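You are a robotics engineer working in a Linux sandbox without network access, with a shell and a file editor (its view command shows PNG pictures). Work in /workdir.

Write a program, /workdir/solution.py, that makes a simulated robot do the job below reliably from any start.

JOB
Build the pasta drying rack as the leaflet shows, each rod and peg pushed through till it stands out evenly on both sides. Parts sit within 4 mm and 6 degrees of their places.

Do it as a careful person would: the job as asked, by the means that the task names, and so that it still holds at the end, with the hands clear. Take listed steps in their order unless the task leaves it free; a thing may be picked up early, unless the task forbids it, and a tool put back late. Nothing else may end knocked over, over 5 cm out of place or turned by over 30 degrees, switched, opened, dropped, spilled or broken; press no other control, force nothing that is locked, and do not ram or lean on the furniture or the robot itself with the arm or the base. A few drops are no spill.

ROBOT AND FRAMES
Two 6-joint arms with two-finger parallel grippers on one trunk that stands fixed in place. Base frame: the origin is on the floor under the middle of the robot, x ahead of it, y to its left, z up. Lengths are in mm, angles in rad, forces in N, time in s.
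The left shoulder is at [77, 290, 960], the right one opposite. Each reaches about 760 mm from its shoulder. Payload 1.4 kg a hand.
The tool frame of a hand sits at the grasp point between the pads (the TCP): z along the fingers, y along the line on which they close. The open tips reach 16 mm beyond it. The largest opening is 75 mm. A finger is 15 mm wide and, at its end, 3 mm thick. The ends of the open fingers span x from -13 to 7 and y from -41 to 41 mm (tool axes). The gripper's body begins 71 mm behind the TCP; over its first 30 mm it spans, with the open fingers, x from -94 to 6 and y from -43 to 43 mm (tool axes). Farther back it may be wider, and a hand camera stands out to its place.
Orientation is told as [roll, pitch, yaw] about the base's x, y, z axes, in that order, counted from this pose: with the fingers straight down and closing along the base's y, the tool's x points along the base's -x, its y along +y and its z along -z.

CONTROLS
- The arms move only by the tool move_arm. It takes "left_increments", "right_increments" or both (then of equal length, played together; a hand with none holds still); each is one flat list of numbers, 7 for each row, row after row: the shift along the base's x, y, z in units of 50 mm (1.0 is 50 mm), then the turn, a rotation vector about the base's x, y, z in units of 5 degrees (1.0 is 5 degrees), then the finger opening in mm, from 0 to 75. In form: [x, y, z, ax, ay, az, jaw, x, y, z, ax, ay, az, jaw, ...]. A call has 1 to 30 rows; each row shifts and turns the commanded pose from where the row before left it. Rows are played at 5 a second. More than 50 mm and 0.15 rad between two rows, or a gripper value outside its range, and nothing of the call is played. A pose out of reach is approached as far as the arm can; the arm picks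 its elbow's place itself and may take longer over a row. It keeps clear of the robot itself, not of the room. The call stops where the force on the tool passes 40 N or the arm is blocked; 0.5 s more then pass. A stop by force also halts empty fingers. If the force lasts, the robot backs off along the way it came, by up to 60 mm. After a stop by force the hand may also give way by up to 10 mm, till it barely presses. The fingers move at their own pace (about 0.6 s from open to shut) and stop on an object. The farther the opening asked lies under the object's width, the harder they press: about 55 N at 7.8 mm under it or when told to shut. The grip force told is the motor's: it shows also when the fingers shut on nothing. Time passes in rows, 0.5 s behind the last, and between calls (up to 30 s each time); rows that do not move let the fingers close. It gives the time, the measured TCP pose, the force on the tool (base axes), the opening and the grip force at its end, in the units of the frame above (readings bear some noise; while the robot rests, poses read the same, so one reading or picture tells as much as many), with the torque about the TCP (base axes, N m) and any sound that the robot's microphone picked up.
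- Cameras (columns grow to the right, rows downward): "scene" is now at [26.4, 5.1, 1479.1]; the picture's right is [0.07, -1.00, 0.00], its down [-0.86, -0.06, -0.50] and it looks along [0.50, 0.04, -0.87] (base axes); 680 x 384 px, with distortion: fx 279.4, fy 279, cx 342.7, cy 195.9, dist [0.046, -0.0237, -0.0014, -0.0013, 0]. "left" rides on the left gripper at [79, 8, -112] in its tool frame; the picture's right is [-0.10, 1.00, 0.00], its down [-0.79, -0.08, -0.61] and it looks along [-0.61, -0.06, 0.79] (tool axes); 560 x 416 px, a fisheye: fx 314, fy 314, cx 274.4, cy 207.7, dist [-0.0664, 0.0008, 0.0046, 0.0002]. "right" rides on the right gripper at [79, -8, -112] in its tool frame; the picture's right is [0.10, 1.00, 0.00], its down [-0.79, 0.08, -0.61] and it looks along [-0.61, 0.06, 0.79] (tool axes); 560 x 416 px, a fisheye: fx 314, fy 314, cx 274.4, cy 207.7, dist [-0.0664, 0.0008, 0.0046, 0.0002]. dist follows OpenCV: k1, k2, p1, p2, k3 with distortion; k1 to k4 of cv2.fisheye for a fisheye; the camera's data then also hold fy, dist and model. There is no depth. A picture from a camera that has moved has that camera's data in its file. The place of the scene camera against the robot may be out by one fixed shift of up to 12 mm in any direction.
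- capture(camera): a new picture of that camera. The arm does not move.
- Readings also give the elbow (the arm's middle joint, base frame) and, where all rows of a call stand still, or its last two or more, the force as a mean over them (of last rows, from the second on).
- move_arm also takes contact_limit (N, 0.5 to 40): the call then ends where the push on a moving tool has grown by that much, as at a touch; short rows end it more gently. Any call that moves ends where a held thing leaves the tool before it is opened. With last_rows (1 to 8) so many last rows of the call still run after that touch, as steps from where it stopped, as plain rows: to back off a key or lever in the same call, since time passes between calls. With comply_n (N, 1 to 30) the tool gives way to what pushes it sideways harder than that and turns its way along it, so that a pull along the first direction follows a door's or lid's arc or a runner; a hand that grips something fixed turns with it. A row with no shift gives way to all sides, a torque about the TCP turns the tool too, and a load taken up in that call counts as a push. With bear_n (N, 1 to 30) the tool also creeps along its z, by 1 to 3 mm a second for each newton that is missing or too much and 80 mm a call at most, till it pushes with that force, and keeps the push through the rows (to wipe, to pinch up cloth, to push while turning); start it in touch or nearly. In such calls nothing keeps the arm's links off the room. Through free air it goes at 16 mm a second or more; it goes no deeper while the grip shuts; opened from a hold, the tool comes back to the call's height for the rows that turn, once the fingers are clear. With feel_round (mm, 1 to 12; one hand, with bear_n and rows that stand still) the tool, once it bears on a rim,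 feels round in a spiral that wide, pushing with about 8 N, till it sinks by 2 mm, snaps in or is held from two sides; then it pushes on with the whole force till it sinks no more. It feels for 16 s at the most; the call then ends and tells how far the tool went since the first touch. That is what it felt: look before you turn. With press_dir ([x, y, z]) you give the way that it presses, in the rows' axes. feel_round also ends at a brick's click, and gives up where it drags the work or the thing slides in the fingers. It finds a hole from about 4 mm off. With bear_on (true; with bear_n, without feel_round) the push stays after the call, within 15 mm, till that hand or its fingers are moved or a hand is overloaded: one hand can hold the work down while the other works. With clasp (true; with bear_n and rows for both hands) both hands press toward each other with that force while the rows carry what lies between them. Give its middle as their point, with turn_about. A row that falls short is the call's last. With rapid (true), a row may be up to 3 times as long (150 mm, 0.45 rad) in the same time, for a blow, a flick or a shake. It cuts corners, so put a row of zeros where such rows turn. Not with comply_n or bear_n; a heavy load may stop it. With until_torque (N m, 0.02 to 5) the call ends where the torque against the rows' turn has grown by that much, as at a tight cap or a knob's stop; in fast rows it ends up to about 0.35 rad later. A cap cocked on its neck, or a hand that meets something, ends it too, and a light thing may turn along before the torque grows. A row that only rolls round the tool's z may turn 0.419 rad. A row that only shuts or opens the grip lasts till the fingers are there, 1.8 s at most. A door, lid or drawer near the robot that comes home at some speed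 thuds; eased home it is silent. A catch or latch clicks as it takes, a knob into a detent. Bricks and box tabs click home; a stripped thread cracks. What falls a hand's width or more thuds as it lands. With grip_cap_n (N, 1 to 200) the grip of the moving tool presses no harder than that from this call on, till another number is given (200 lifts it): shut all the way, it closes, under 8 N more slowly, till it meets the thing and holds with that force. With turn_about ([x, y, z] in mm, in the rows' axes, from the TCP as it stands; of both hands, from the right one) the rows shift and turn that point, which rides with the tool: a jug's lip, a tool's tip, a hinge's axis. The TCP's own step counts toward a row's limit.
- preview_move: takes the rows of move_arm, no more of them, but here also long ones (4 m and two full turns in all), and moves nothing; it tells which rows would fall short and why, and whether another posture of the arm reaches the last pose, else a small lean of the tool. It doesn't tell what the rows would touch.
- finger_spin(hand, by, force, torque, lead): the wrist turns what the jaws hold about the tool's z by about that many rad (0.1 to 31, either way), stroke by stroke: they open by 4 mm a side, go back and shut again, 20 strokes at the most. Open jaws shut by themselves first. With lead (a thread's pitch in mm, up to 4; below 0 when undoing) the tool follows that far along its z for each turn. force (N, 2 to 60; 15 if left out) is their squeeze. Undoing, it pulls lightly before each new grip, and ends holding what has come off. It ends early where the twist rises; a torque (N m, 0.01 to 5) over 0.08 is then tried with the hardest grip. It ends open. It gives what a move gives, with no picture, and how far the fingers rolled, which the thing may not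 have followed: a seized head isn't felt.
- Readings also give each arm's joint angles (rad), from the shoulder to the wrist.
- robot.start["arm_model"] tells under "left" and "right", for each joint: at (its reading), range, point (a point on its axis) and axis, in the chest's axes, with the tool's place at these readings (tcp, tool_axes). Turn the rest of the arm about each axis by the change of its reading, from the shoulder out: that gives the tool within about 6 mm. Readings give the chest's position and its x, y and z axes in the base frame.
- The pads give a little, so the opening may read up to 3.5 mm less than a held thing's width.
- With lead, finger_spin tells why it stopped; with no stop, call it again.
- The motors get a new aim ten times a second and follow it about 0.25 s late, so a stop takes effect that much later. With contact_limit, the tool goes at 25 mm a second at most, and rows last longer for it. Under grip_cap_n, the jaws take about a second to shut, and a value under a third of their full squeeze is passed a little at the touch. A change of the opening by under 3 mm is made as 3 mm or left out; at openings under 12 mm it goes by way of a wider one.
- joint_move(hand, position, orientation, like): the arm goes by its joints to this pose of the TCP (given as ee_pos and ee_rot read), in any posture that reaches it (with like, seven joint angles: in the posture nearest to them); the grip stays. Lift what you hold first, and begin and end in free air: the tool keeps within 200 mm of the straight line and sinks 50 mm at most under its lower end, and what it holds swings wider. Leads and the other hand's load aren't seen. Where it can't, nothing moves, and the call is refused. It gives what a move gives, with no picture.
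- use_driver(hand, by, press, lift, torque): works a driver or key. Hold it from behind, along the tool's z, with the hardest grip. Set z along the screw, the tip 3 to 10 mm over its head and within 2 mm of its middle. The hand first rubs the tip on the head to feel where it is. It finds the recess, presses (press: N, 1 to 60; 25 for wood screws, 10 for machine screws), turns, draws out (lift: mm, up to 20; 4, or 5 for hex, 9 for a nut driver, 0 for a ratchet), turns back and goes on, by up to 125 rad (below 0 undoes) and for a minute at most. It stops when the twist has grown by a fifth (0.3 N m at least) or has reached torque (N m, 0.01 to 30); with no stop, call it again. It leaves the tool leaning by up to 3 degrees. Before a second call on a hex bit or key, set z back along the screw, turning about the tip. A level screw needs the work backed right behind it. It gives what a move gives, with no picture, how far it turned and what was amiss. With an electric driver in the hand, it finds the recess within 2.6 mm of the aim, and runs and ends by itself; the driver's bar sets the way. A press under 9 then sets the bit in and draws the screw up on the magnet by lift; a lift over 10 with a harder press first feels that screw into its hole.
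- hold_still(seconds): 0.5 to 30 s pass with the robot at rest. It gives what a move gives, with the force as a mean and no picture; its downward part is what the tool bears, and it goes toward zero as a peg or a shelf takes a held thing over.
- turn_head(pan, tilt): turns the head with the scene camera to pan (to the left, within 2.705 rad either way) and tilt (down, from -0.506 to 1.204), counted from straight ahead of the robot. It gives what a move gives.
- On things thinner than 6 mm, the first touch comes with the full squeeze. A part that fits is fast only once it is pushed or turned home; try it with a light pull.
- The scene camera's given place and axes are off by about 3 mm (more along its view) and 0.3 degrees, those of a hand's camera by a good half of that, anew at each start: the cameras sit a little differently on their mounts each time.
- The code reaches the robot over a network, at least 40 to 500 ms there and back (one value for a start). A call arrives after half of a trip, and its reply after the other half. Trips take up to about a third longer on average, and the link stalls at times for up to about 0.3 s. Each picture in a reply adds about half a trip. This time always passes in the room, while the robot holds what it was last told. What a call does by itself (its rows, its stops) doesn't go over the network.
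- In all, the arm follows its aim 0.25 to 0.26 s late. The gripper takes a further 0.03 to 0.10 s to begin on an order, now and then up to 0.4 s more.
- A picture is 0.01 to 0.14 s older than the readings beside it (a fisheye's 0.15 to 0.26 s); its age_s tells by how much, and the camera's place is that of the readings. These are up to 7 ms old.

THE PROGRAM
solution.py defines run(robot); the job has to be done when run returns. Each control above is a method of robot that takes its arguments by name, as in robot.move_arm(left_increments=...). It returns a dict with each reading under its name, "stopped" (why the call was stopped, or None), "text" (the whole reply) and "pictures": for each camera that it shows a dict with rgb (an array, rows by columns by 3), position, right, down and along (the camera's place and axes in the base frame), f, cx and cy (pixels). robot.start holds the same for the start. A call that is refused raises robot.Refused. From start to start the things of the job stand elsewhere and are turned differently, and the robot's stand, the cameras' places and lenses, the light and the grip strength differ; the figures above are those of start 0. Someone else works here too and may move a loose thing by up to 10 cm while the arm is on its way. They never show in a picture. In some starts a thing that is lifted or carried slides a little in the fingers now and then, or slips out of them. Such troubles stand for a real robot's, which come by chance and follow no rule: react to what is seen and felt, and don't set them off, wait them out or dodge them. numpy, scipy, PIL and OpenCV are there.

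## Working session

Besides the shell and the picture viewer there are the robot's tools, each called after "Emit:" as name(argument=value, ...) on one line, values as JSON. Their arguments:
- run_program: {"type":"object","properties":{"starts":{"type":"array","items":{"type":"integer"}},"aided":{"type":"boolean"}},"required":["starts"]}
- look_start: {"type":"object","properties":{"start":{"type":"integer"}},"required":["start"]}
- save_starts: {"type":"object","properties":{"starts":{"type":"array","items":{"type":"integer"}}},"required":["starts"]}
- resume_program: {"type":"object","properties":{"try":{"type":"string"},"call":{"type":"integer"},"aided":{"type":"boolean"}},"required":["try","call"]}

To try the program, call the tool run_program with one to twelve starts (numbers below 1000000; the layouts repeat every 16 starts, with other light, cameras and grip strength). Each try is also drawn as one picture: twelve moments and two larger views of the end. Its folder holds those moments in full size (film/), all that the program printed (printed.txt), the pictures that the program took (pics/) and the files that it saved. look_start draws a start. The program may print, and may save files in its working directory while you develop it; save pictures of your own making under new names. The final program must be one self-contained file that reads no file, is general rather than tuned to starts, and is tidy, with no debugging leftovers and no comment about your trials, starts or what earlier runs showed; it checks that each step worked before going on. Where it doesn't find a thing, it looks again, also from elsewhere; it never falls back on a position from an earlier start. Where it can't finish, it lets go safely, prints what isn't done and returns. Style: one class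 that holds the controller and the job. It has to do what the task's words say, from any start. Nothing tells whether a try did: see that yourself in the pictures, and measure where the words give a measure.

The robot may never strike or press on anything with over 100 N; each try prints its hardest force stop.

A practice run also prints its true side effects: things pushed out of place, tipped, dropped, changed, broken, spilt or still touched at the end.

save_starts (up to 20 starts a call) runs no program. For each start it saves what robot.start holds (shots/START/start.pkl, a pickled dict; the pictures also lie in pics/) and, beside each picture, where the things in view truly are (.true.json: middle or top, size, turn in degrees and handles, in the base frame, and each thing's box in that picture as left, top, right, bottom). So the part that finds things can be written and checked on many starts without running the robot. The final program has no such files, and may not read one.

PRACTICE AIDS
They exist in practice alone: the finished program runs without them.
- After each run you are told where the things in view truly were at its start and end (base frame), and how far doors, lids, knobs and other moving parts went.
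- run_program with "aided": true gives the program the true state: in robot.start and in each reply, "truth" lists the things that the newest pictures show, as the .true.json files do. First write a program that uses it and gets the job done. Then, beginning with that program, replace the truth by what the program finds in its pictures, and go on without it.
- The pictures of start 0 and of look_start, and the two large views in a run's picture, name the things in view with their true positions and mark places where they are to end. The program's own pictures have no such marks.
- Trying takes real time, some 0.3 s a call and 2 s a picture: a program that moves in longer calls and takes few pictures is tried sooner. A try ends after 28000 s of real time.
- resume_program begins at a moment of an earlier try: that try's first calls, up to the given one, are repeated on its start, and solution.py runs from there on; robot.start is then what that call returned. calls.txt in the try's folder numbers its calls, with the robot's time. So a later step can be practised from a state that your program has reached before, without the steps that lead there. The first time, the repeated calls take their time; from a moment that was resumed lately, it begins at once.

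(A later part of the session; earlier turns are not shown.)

```bash
cd /workdir && ls && wc -l src/*.py && cat src/a_geometry.py src/b_head.py
```

```text
dev
pics
runs
shots
solution.py
src
start0
  464 src/a_geometry.py
   73 src/b_head.py
  280 src/c_filter.py
  134 src/d_search.py
  107 src/d_seeing.py
  177 src/e_motion.py
  184 src/f_holding.py
  208 src/g_fitting.py
  137 src/h_job.py
 1764 total
"""Builds the pasta drying rack: two uprights, the top beam, two locking pegs, five rods.

The arms' own readings are far coarser than the fits, so one Kalman filter holds the poses of
all parts and the errors of arms and cameras. It is fed with the parts' edges in the pictures
of all three cameras, and every fit is aimed, made and checked through it.
Lengths are in mm, angles in rad unless a name or a comment says degrees.
"""
from collections import namedtuple
from itertools import product
from types import SimpleNamespace

import cv2
import numpy as np
from scipy.ndimage import binary_erosion, binary_opening, gaussian_filter1d
from scipy.sparse.csgraph import dijkstra
from scipy.spatial import ConvexHull
from scipy.spatial.distance import cdist
from scipy.spatial.transform import Rotation

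HANDS = ("left", "right")
OTHER = {"left": "right", "right": "left"}
EX, EY, EZ = np.eye(3)
DEG = np.pi / 180
Match = namedtuple("Match", "share length ends")

# The kit. All parts have the axes of the finished rack: x along the beam, y along the rods, z up.
TABLE_Z = 740.0  # first guess, refined by the filter
WORK_AREA = ((130.0, -720.0), (900.0, 720.0))
KIT = {"base": 1, "beam": 1, "upright": 2, "rod": 5, "peg": 2}
NAMES = [kind if count == 1 else f"{kind} {k}" for kind, count in KIT.items() for k in range(count)]
MORTISE_X = 112.0
ROD_PITCH = 38.0
FOOT_Z, SHOULDER_Z, PEG_HOLE_Z, TOP_Z = -102.0, 68.0, 102.6, 122.0  # on an upright
UPRIGHT_Z, BEAM_Z = 113.0, 195.0  # their middles over the base's middle
ROUND = {"rod": (6.0, 130.0), "peg": (5.0, 35.0)}  # radius, half length
# How each part goes in, in its own axes: the way, how far from the rim to home, the longest push, its leading tips.
SEATS = {
    "upright": SimpleNamespace(way=-EZ, deep=20.0, step=20.0, tips=np.array([-TOP_Z * EZ])),
    "beam": SimpleNamespace(way=-EZ, deep=54.0, step=20.0, tips=np.array([(MORTISE_X, 0, -14), (-MORTISE_X, 0, -14)])),
    "peg": SimpleNamespace(way=EY, deep=46.0, step=18.0, tips=np.array([35 * EY])),
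    "rod": SimpleNamespace(way=EY, deep=150.0, step=36.0, tips=np.array([130 * EY])),
}
# The leaflet's steps: each part and its place along the base, the far ones first.
STEPS = [("upright", MORTISE_X), ("upright", -MORTISE_X), ("beam", 0), ("peg", MORTISE_X), ("peg", -MORTISE_X)]
STEPS += [("rod", ROD_PITCH * hole) for hole in (2, 1, 0, -1, -2)]

# The arm. Joints: heading, shoulder, elbow, wrist pitch, wrist side, roll.
JOINT_LOW = np.array([-2.5, -1.536, 0.035, -1.536, -1.536, -2.059])
JOINT_HIGH = np.array([2.5, 2.059, 3.054, 1.536, 1.536, 2.059])
JOINT_LEVER = np.array([550.0, 550, 450, 280, 220, 160])  # about how far the hand goes for each rad
UPPER_ARM, FOREARM, WRIST = 264.0, np.array([245.0, 0, 60]), 74.0
WRIST_TO_TCP = np.array([166.3, 0, -44.0])
TOOL_ON_WRIST = np.array([[0, 0, 1.0], [0, 1, 0], [-1, 0, 0]])
FINGERS_DOWN = np.diag([-1.0, 1, -1])


def unit(v):
    v = np.asarray(v, float)
    return v / np.maximum(np.linalg.norm(v, axis=-1, keepdims=True), 1e-12)


def turn(vector):
    """The rotation matrix of a rotation vector."""
    return cv2.Rodrigues(np.asarray(vector, float))[0]


def turn_of(matrix):
    """The rotation vector of a rotation matrix or a pose."""
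    return Rotation.from_matrix(matrix[:3, :3]).as_rotvec()


def frame(at=(0, 0, 0), axes=None):
    pose = np.eye(4)
    pose[:3, 3] = at
    if axes is not None:
        pose[:3, :3] = axes
    return pose


def inverse(pose):
    return frame(-pose[:3, :3].T @ pose[:3, 3], pose[:3, :3].T)


def carry(pose, points):
    return np.asarray(points, float) @ pose[:3, :3].T + pose[:3, 3]


def shifted(pose, by):
    return frame(by) @ pose


def nudge(step):
    """The pose of a small shift and turn, given as six numbers."""
    return frame(step[:3], turn(step[3:]))


def offset(pose):
    return np.r_[pose[:3, 3], turn_of(pose)]


def blend(start, end, share):
    """The pose at a share of the straight way between two poses."""
    rotation = turn(share * turn_of(end[:3, :3] @ start[:3, :3].T)) @ start[:3, :3]
    return frame(start[:3, 3] + share * (end[:3, 3] - start[:3, 3]), rotation)


def adjoint(pose):
    """Maps a small motion in a pose's own axes to the same motion in its parent's."""
    matrix = np.zeros((6, 6))
    matrix[:3, :3] = matrix[3:, 3:] = pose[:3, :3]
    matrix[:3, 3:] = np.cross(pose[:3, 3], pose[:3, :3].T).T
    return matrix


def tool_axes(heading, lean, roll=0.0):
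    """Fingers down, leaned toward a heading, and rolled about themselves."""
    return turn(EZ * heading) @ turn(-EY * lean) @ turn(EZ * roll) @ FINGERS_DOWN


def arm_root(hand):
    return np.array([60.0, 300.0 if hand == "left" else -300.0, 960.0])


def arm_chain(hand, joints):
    """The tool's pose, and a point and the axis of each joint."""
    axes = (EZ, EY, EY, EY, EZ, EX)
    links = (20 * EX, UPPER_ARM * EZ, FOREARM, WRIST * EX, 0 * EX, WRIST_TO_TCP)
    angles = joints - np.array([0, 0, np.pi / 2, 0, 0, 0])
    rotation, point, points, directions = np.eye(3), arm_root(hand), [], []
    for axis, link, angle in zip(axes, links, angles):
        points.append(point)
        directions.append(rotation @ axis)
        rotation = rotation @ turn(axis * angle)
        point = point + rotation @ link
    return frame(point, rotation @ TOOL_ON_WRIST), np.array(points), np.array(directions)


def arm_pose(hand, joints):
    return arm_chain(hand, joints)[0]


def link_centres(hand, joints):
    """Centres of balls that fill the arm from the shoulder to the wrist."""
    points = arm_chain(hand, joints)[1]
    return np.vstack([np.linspace(points[i], points[i + 1], count) for i, count in ((1, 6), (2, 7), (3, 3))])


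def arm_joints(hand, pose):
    """Joint angles for a pose or a stack of poses, and by how much the arm could reach farther."""
    rotation = pose[..., :3, :3] @ TOOL_ON_WRIST.T
    x, y, z = np.moveaxis(pose[..., :3, 3] - rotation @ WRIST_TO_TCP - arm_root(hand), -1, 0)
    heading = np.arctan2(y, x)
    cos, sin = np.cos(heading)[..., None], np.sin(heading)[..., None]
    ahead, aside = cos * rotation[..., 0, :] + sin * rotation[..., 1, :], cos * rotation[..., 1, :] - sin * rotation[..., 0, :]
    pitch = np.arctan2(-rotation[..., 2, 0], ahead[..., 0])
    out, up = np.hypot(x, y) - 20 - WRIST * np.cos(pitch), z + WRIST * np.sin(pitch)
    a, b, span = UPPER_ARM, np.linalg.norm(FOREARM), np.hypot(out, up)
    shoulder = np.arctan2(out, up) - np.arccos(np.clip((a * a + span * span - b * b) / (2 * a * span), -1, 1))
    elbow = np.arccos(np.clip((span * span - a * a - b * b) / (2 * a * b), -1, 1)) + np.arctan2(FOREARM[2], FOREARM[0])
    bend = (pitch - shoulder - elbow + 1.5 * np.pi) % (2 * np.pi) - np.pi
    side, roll = np.arcsin(np.clip(aside[..., 0], -1, 1)), np.arctan2(-aside[..., 2], aside[..., 1])
    return np.stack([heading, shoulder, elbow, bend, side, roll], -1), a + b - span


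def camera_pose(picture):
    u, _, v = np.linalg.svd(np.array([picture["right"], picture["down"], picture["along"]], float).T)
    return frame(picture["position"], u @ v)


def project(picture, points):
    """Pixels of points given in the camera's axes."""
    x, y, z = np.moveaxis(points, -1, 0)
    k = picture["dist"]
    if picture["model"] == "fisheye":
        radius = np.maximum(np.hypot(x, y), 1e-9)
        angle = np.arctan2(radius, z)
        s = np.minimum(angle * angle, 1.5)
        scale = angle * (1 + s * (k[0] + s * (k[1] + s * (k[2] + s * k[3])))) / radius
        u, v = x * scale, y * scale
    else:
        a, b = x / np.maximum(z, 1), y / np.maximum(z, 1)
        s = np.minimum(a * a + b * b, 2.5)
        scale = 1 + s * (k[0] + s * (k[1] + s * k[4]))
        u = a * scale + 2 * k[2] * a * b + k[3] * (s + 2 * a * a)
        v = b * scale + k[2] * (s + 2 * b * b) + 2 * k[3] * a * b
    return np.stack([picture["f"] * u + picture["cx"], picture["fy"] * v + picture["cy"]], -1)


def in_view(picture, pixels, border=6):
    height, width = picture["rgb"].shape[:2]
    u, v = pixels[..., 0], pixels[..., 1]
    inside = (u > border) & (v > border) & (u < width - 1 - border) & (v < height - 1 - border)
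    if picture["model"] == "fisheye":
        inside &= np.hypot(u - picture["cx"], v - picture["cy"]) < 305 - border
    return inside


def colours_at(image, pixels):
    pixels = pixels.astype(np.float32)
    return cv2.remap(image, pixels[..., 0], pixels[..., 1], cv2.INTER_LINEAR, borderMode=cv2.BORDER_REPLICATE)


def warmth(colours):
    """Above 0.1 on wood, about 0 on the robot, below 0 on the table."""
    return (colours[..., 0] - colours[..., 2]) / (colours[..., 0] + colours[..., 2] + 20)


def solid(points):
    """The planes of the convex hull of points; inside, all give values below 0."""
    return np.unique(ConvexHull(np.array(points, float)).equations.round(6), axis=0)


def corners(low, high):
    return np.array(list(product(*zip(low, high))), float)


def moved_solid(pose, planes):
    normals = planes[:, :3] @ pose[:3, :3].T
    return np.c_[normals, planes[:, 3] - normals @ pose[:3, 3]]


def hides(planes, eye, points, margin):
    """Whether a solid, grown by a margin, lies between the eye and each point."""
    start = planes[:, :3] @ eye + planes[:, 3] - margin
    rate = (points - eye) @ planes[:, :3].T
    rate[np.abs(rate) < 1e-9] = 1e-9
    share = -start / rate
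    enter, leave = np.where(rate < 0, share, 0).max(1), np.where(rate > 0, share, 1).min(1)
    return enter < np.minimum(leave, 1)


def straight_edge(start, end, face, other, kind="box", step=4.0):
    """Samples of an edge, a row each: point, direction, both faces' normals, length, kind."""
    start, end = np.array(start, float), np.array(end, float)
    length = np.linalg.norm(end - start)
    count = max(2, int(round((length - 2) / step)))
    shares = (1 + (np.arange(count) + 0.5) * (length - 2) / count) / length
    code = ("box", "rim", "outline").index(kind)
    return [np.r_[start + s * (end - start), unit(end - start), face, other, length / count, code] for s in shares]


def box_edges(low, high, keep=lambda point: True):
    rows, bounds = [], np.array([low, high], float)
    for axis, i, j in product(range(3), (0, 1), (0, 1)):
        u, v = (axis + 1) % 3, (axis + 2) % 3
        ends = bounds.copy()
        ends[:, u], ends[:, v] = bounds[i, u], bounds[j, v]
        rows += straight_edge(*ends, np.eye(3)[u] * (2 * i - 1), np.eye(3)[v] * (2 * j - 1))
    return [row for row in rows if keep(row[:3])]


def mortise_edges(half_height):
    rows = []
    for x, side, wall in product((-MORTISE_X, MORTISE_X), (-1, 1), (EX, EY, -EX, -EY)):
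        middle, along = np.array([x, 0, side * half_height]) + 11.3 * wall, 11.3 * np.cross(EZ, wall)
        rows += straight_edge(middle - along, middle + along, side * EZ, -wall, "rim", 2.5)
    return rows


def ring_edges(middle, radius, face, other, code):
    """Samples of a circle about y; face and other give the normals as (radial, axial)."""
    rows = []
    for angle in np.arange(16) * np.pi / 8:
        out = np.array([np.cos(angle), 0, np.sin(angle)])
        normals = [unit(n[0] * out + n[1] * EY) for n in (face, other)]
        rows.append(np.r_[middle + radius * out, np.cross(EY, out), *normals, radius * np.pi / 8, code])
    return rows


def make_shape(boxes, edges=(), solids=None):
    """A shape: its edges, its convex solids, and points all over its surface with their normals."""
    skin = []
    for (low, high), axis, side in product(boxes, range(3), (0, 1)):
        ticks = [np.linspace(a, b, int((b - a) // 9) + 2) for a, b in zip(low, high)]
        ticks[axis] = [(low, high)[side][axis]]
        skin += [np.r_[point, np.eye(3)[axis] * (2 * side - 1)] for point in product(*ticks)]
    skin = np.array(skin)
    return SimpleNamespace(edges=np.array(edges).reshape(-1, 14), skin=skin[:, :3], normals=skin[:, 3:],
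                           solids=solids or [solid(corners(*box)) for box in boxes],
                           radius=np.linalg.norm(skin[:, :3], axis=1).max())


def round_shape(radius, half):
    edges = []
    for side in (-1, 1):
        edges += ring_edges(EY * side * (half - 1.5), radius, (1, 0), (1, side), 2)
        edges += ring_edges(EY * side * half, radius - 1.5, (0, side), (1, side), 2)
    prism = [(radius * np.cos(a), y, radius * np.sin(a)) for a in np.arange(12) * np.pi / 6 for y in (-half, half)]
    inner = radius * 0.75
    return make_shape([((-inner, -half, -inner), (inner, half, inner))], edges, [solid(prism)])


def rest_shape(half_x, half_y, rail_y, height):
    """A plate with two rails."""
    rails = [((-half_x, y - 4, -3), (half_x, y + 4, height - 3)) for y in (-rail_y, rail_y)]
    return make_shape([((-half_x, -half_y, -3), (half_x, half_y, 3))] + rails)


def kit_shapes():
    base, beam = ((-140, -75, -11), (140, 75, 11)), ((-135, -20, -14), (135, 20, 14))
    body, tenons = ((-18, -11, FOOT_Z), (18, 11, SHOULDER_Z)), ((-11, -11, -TOP_Z), (11, 11, TOP_Z))
    beam_edges = box_edges(*beam) + mortise_edges(14)
    upright_edges = box_edges(*body, keep=lambda p: abs(p[0]) > 11.5)
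    upright_edges += box_edges(*tenons, keep=lambda p: abs(p[2]) < TOP_Z - 3 and not FOOT_Z - 1 < p[2] < SHOULDER_Z + 1)
    for out, end in product((EX, EY, -EX, -EY), (EZ, -EZ)):
        along, chamfer = np.cross(EZ, out), unit(out + end)
        for reach, z, face in ((9, TOP_Z, end), (11, TOP_Z - 2, out)):
            middle = reach * out + z * end
            upright_edges += straight_edge(middle - reach * along, middle + reach * along, face, chamfer, "outline", 3)
    for side in (-1, 1):
        upright_edges += ring_edges(np.array([0, 11 * side, PEG_HOLE_Z]), 5.3, (0, side), (-1, 0), 1)
        for hole in range(-2, 3):
            beam_edges += ring_edges(np.array([hole * ROD_PITCH, 20 * side, 0]), 6.3, (0, side), (-1, 0), 1)
    return {
        "base": make_shape([base], box_edges(*base) + mortise_edges(11)),
        "beam": make_shape([beam], beam_edges),
        "upright": make_shape([body, tenons], upright_edges),
        "rod": round_shape(*ROUND["rod"]),
        "peg": round_shape(*ROUND["peg"]),
        "rod rest": rest_shape(95, 82, 78, 22),
        "peg rest": rest_shape(40, 34, 22, 21),
    }


def finger_corners(side):
    outline = [(7, 0, 16), (7, 3, 16), (-8, 0, 16), (-8, 3, 16), (7, 0, -71), (7, 24, -71), (7, 24, -52),
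               (-72, 0, -71), (-72, 22, -71)]
    return np.array(outline, float) * (1, side, 1)


def finger_skin(side):
    ends = finger_corners(side)
    return np.vstack([np.linspace(ends[a], ends[b], 10) for a, b in ((0, 4), (1, 6), (2, 7), (3, 8))])


def depth_in(kind, points):
    """How far points lie outside a shape (below 0: inside)."""
    return np.min([(points @ planes[:, :3].T + planes[:, 3]).max(-1) for planes in SHAPES[kind].solids], 0)


def top_view(picture, view, height, cell, low, high):
    """A picture laid out on a level plane: the cells' places, and their colours (0 where it shows nothing)."""
    x, y = np.meshgrid(np.arange(low[0], high[0], cell), np.arange(low[1], high[1], cell), indexing="ij")
    places = np.stack([x, y, np.full_like(x, height)], -1)
    local = carry(inverse(view), places)
    pixels = project(picture, local)
    shown = in_view(picture, pixels, 1) & (local[..., 2] > 0)
    return places, colours_at(picture["rgb"].astype(np.float32), pixels) * shown[..., None]


def largest_patch(mask):
    count, labels, stats, _ = cv2.connectedComponentsWithStats(mask.astype(np.uint8))
    return labels == 1 + stats[1:, cv2.CC_STAT_AREA].argmax() if count > 1 else mask


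def outline_filled(mask):
    filled = np.zeros(mask.shape, np.uint8)
    if mask.any():
        cv2.fillConvexPoly(filled, cv2.convexHull(cv2.findNonZero(mask.astype(np.uint8))), 1)
    return filled > 0


def table_and_leaflet(colours):
    """Which cells of a top view show the table with what lies on it, and which the leaflet."""
    blue = (warmth(colours) < -0.05) & (colours[..., 2] > 55)
    table = outline_filled(binary_opening(blue, iterations=5))
    level = np.median(colours[blue & table, 2]) if table.any() else 255
    leaflet = outline_filled(largest_patch(binary_opening(table & (colours.min(-1) > 1.05 * level), iterations=2)))
    return table & ~leaflet, leaflet


def likeness(kind, lie, colours, table):
    """From 0 to 1, how much each colour of a top view is like that of a part's lit top."""
    red, green, blue = np.moveaxis(colours, -1, 0)
    wooden = np.clip(warmth(colours) * 8, 0, 1) * table
    if kind == "rod":
        return wooden * np.clip(2 * (green / np.median(green[table]) - 1), 0, 1)
    if kind == "peg" and lie == 0:
        hue = (green - blue) / np.maximum(red - blue, 10)
        return wooden * np.clip(5 * (np.percentile(hue[wooden >= wooden.max()], 70) - hue), 0, 1)
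    if kind.startswith("peg"):
        return wooden
    return wooden * np.clip(3.3 * (red / np.percentile(red[wooden >= wooden.max()], 60) - 0.6), 0, 1)


def stencil(kind, axes, cell):
    """Weights that give 1 on the top view of a part and 0 on anything even."""
    ticks = np.arange(-int(SHAPES[kind].radius / cell) - 6, int(SHAPES[kind].radius / cell) + 7) * cell
    points = np.stack(np.meshgrid(ticks, ticks, [0.0], indexing="ij"), -1)[:, :, 0] @ axes
    depth = depth_in(kind, points)
    from_hole = np.min([np.abs(points - middle).max(-1) - radius for middle, axis, radius in HOLES.get(kind, ())
                        if abs(axes[2] @ axis) > 0.5] + [np.full(depth.shape, 99)], 0)
    inside, around = (depth < -0.7) & (from_hole > 1), (depth > 1) & (depth < 9)
    weights = inside / inside.sum() - around / around.sum()
    if (from_hole < 0).any():
        hole, rim = from_hole < 0, inside & (from_hole < 10)
        weights = 0.75 * weights + 0.25 * (rim / rim.sum() - hole / hole.sum())
    return weights.astype(np.float32)


def grips(kind, by_end=False):
    """Ways to hold a part, but for its symmetries: the tool's pose in its axes, the width gripped, a rating.
    The pads cross the part's long axis at a place, lean along it, and reach past it by a depth."""
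    if kind == "upright":
        sides = [(EX, -EY, EZ, 36, (7, 16)), (EY, -EX, EZ, 22, (14, 22))]
        angles, places = range(-60, 61, 15), (-65, -35, -5, 25, 50)
    elif kind == "beam":
        sides, angles, places = [(EY, -EZ, EX, 40, (9,))], range(0, 61, 10), range(-75, 76, 25)
    elif kind == "rod":
        sides, angles, places = [(EX, -EZ, EY, 12, (9, 5))], range(-45, 46, 15), (-50, -105)
    else:
        sides, angles, places = [(EX, -EZ, EY, 10, (8, 5))], range(-40, 41, 10), (-29, -32) if by_end else (-3, 1)
    found = []
    for (close, into, along, width, depths), angle, place, flip in product(sides, angles, places, (1, -1)):
        cos, sin = np.cos(angle * DEG), np.sin(angle * DEG)
        toward = cos * into + sin * along
        for depth in depths:
            uncovered = max(15 - depth / max(abs(sin), 0.01), 0) / cos
            at = (place + np.sign(sin) * uncovered / 2) * along + ((depth - 7.5 * abs(sin)) / cos - 16) * toward
            axes = np.c_[np.cross(flip * close, toward), flip * close, toward]
            rating = depth / (1.5 if kind in ROUND else 4) - abs(place) / (10 if kind == "beam" else 25) - (angle / 30) ** 2
            found.append(SimpleNamespace(pose=frame(at, axes), width=width, rating=rating))
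    return found


def symmetries(kind):
    rolls = np.arange(0, 360, 10) * DEG if kind in ROUND else [0]
    return np.array([frame(axes=turn(EZ * half) @ turn(EY * roll)) for half in (0, np.pi) for roll in rolls])


def nearest_twin(kind, pose):
    """The symmetry of a part that is nearest to a pose."""
    twin = frame(axes=turn(EZ * (np.pi if pose[1, 1] < 0 else 0)))
    rest = inverse(twin) @ pose
    return twin @ frame(axes=turn(EY * np.arctan2(rest[0, 2], rest[0, 0]) * (kind in ROUND)))


def parking_pose(hand):
    """Out of the way and out of the head camera's view of the kit."""
    return frame((300, 480 if hand == "left" else -480, 1020), tool_axes(0, 10 * DEG))


SHAPES = kit_shapes()
MORTISES = [(EX * x, EZ, 10) for x in (-MORTISE_X, MORTISE_X)]
HOLES = {"base": MORTISES, "upright": [(EZ * PEG_HOLE_Z, EY, 4.5)],
         "beam": MORTISES + [(EX * ROD_PITCH * k, EY, 5) for k in range(-2, 3)]}
# How each part can lie, the usual way first: its axes, and the heights of its middle and its top over the table.
LIES = {
    "base": [(np.eye(3), 11, 22)],
    "beam": [(np.eye(3), 14, 28), (turn(EX * np.pi / 2), 20, 40)],
    "upright": [(np.c_[EY, EZ, EX], 11, 22), (np.c_[EZ, -EY, EX], 18, 36)],
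    "rod": [(np.eye(3), 22, 22), (np.eye(3), 6, 6)],
    "peg": [(np.eye(3), 21, 21), (np.eye(3), 5, 5)],
    "peg rest": [(np.eye(3), 3, 10)],
}
FINGERS = {side: solid(finger_corners(side)) for side in (-1, 1)}
PALM = make_shape((
    ((-94, -44, -92), (7, 44, -63)),  # the plate that the fingers run on
    ((-76, -32, -200), (-12, 32, -92)),  # the motors
    ((-12, -14, -130), (70, 14, -108)),  # the camera's stalk
))
CAMERA_BOX = make_shape([((-16, -16, -28), (16, 16, 2))])  # in the camera's axes
LINK_RADIUS = 45.0
PLATFORM = make_shape([((150, -420, 860), (190, 420, 900))]).skin[::5]  # the front edge of the robot's stand

# The filter's idea of the arms.
JOINT_OFFSET = np.array([0.01, 0.01, 0.012, 0.06, 0.04, 0.06])
JOINT_PLAY = np.array([0.0005, 0.0007, 0.0007, 0.0015, 0.0015, 0.0015])
TOOL_WANDER = np.array([0.9, 0.9, 0.9, 0.2, 0.2, 0.2])
FRICTION_LAG = np.array([4, 14, 9, 9, 9, 8]) / 1000  # how far a moving joint trails its aim
RUN_UP = np.array([8, 18, 18, 18, 10, 10]) / 1000  # the way after which a joint stops repeatably
PLAY = {"upright": 20, "beam": 20, "rod": 16, "peg": 12}  # how much wider than a part the fingers open
MARGIN = {"upright": 6, "beam": 6, "rod": 6, "peg": 2.5}  # the least room for the fingers at a part's place
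SPOT_SCORE = {"base": (0.6,), "beam": (0.68, 0.62), "upright": (0.62, 0.62), "rod": (0.48, 0.48), "peg": (0.45, 0.62)}
FOUND_SHARE = {"base": 0.55, "beam": 0.55, "upright": 0.55, "rod": 0.55, "peg": 0.45}  # of the expected edges
TURN_LEVER = np.array([1, 1, 1, 40.0, 40, 40])  # weighs turns against shifts
PEG_REGRIP = 32.0  # how far short of home a peg that is held at its middle has to be let go
FIRST_SLACK = {"upright": 1.3, "beam": 1.3, "rod": 1.9, "peg": 1.9}  # how near home a part has to be seen
LAST_SLACK = {**FIRST_SLACK, "rod": 2.9, "peg": 2.9}
MOST_TROUBLES = 8  # with one step
LIGHT_GRIP = 8  # N
SHORT = "a row fell short"


class Trouble(Exception):
    """A step did not work."""


class Lost(Trouble):
    """Parts are not where the filter has them."""

    def __init__(self, names):
        super().__init__(f"the {' and the '.join(names)} cannot be seen in the expected place")
        self.names = names


class RackBuilder:
    """The controller and the job."""

    def __init__(self, robot):
        self.robot, self.reading = robot, robot.start
        self.random = np.random.default_rng(0)
        self.frames, self.arms, self.cov = {}, {}, np.zeros((0, 0))
        self.rests, self.leaflet, self.picture, self.fits = {}, np.zeros((0, 3)), None, {}
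        self.slots = [SimpleNamespace(kind=kind, x=x, part=None, twin=np.eye(4), done=False, troubles=0)
                      for kind, x in STEPS]
        self.add_frame("table", None, frame((0, 0, TABLE_Z)), (0, 0, 3, 0, 0, 0))
        for hand in HANDS:
            self.add_arm(hand)

    def add_arm(self, hand):
        """Takes an arm into the filter. Its readings are least off with the fingers down, ahead of the shoulder."""
        tool, gap = self.read_tool(hand), self.reading[hand + "_finger_gap"]
        usual = frame(arm_root(hand) + (330, 0, -100), FINGERS_DOWN)
        arm = self.arms[hand] = SimpleNamespace(
            span=self.add_states(6), errors=np.zeros(6), joints=arm_joints(hand, usual)[0],
            command=tool, drag=np.zeros(6), gap=gap, jaw=float(np.clip(gap, 0, 75)), squeeze=200, holds=None, width=0)
        self.cov[arm.span, arm.span] = np.diag(JOINT_OFFSET ** 2)
        self.add_frame(hand + " root", None, np.eye(4), np.zeros(6))
        self.loosen(hand + " root", (30, 30, 30, 0.4, 0.9, 0.4), about=arm_root(hand))
        self.add_frame(hand, hand + " root", np.eye(4), np.zeros(6))
        self.assume(hand, "table", inverse(self.pose("table")) @ usual, (4, 4, 4, None, None, None))
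        self.loosen(hand, TOOL_WANDER)
        arm.joints = arm_joints(hand, tool)[0]
        mount = inverse(tool) @ camera_pose(self.reading["pictures"][hand])
        self.add_frame(hand + " camera", hand, mount, (1.5, 1.5, 1.5, 0.2, 0.2, 0.2))

    def read_tool(self, hand):
        axes = Rotation.from_euler("xyz", self.reading[hand + "_ee_rot"]).as_matrix() @ FINGERS_DOWN
        return frame(self.reading[hand + "_ee_pos"], axes)

    def take_reading(self, reply):
        self.reading = reply
        for hand in HANDS:
            self.follow_arm(hand, arm_joints(hand, self.read_tool(hand))[0])
            self.arms[hand].gap = reply[hand + "_finger_gap"]
```

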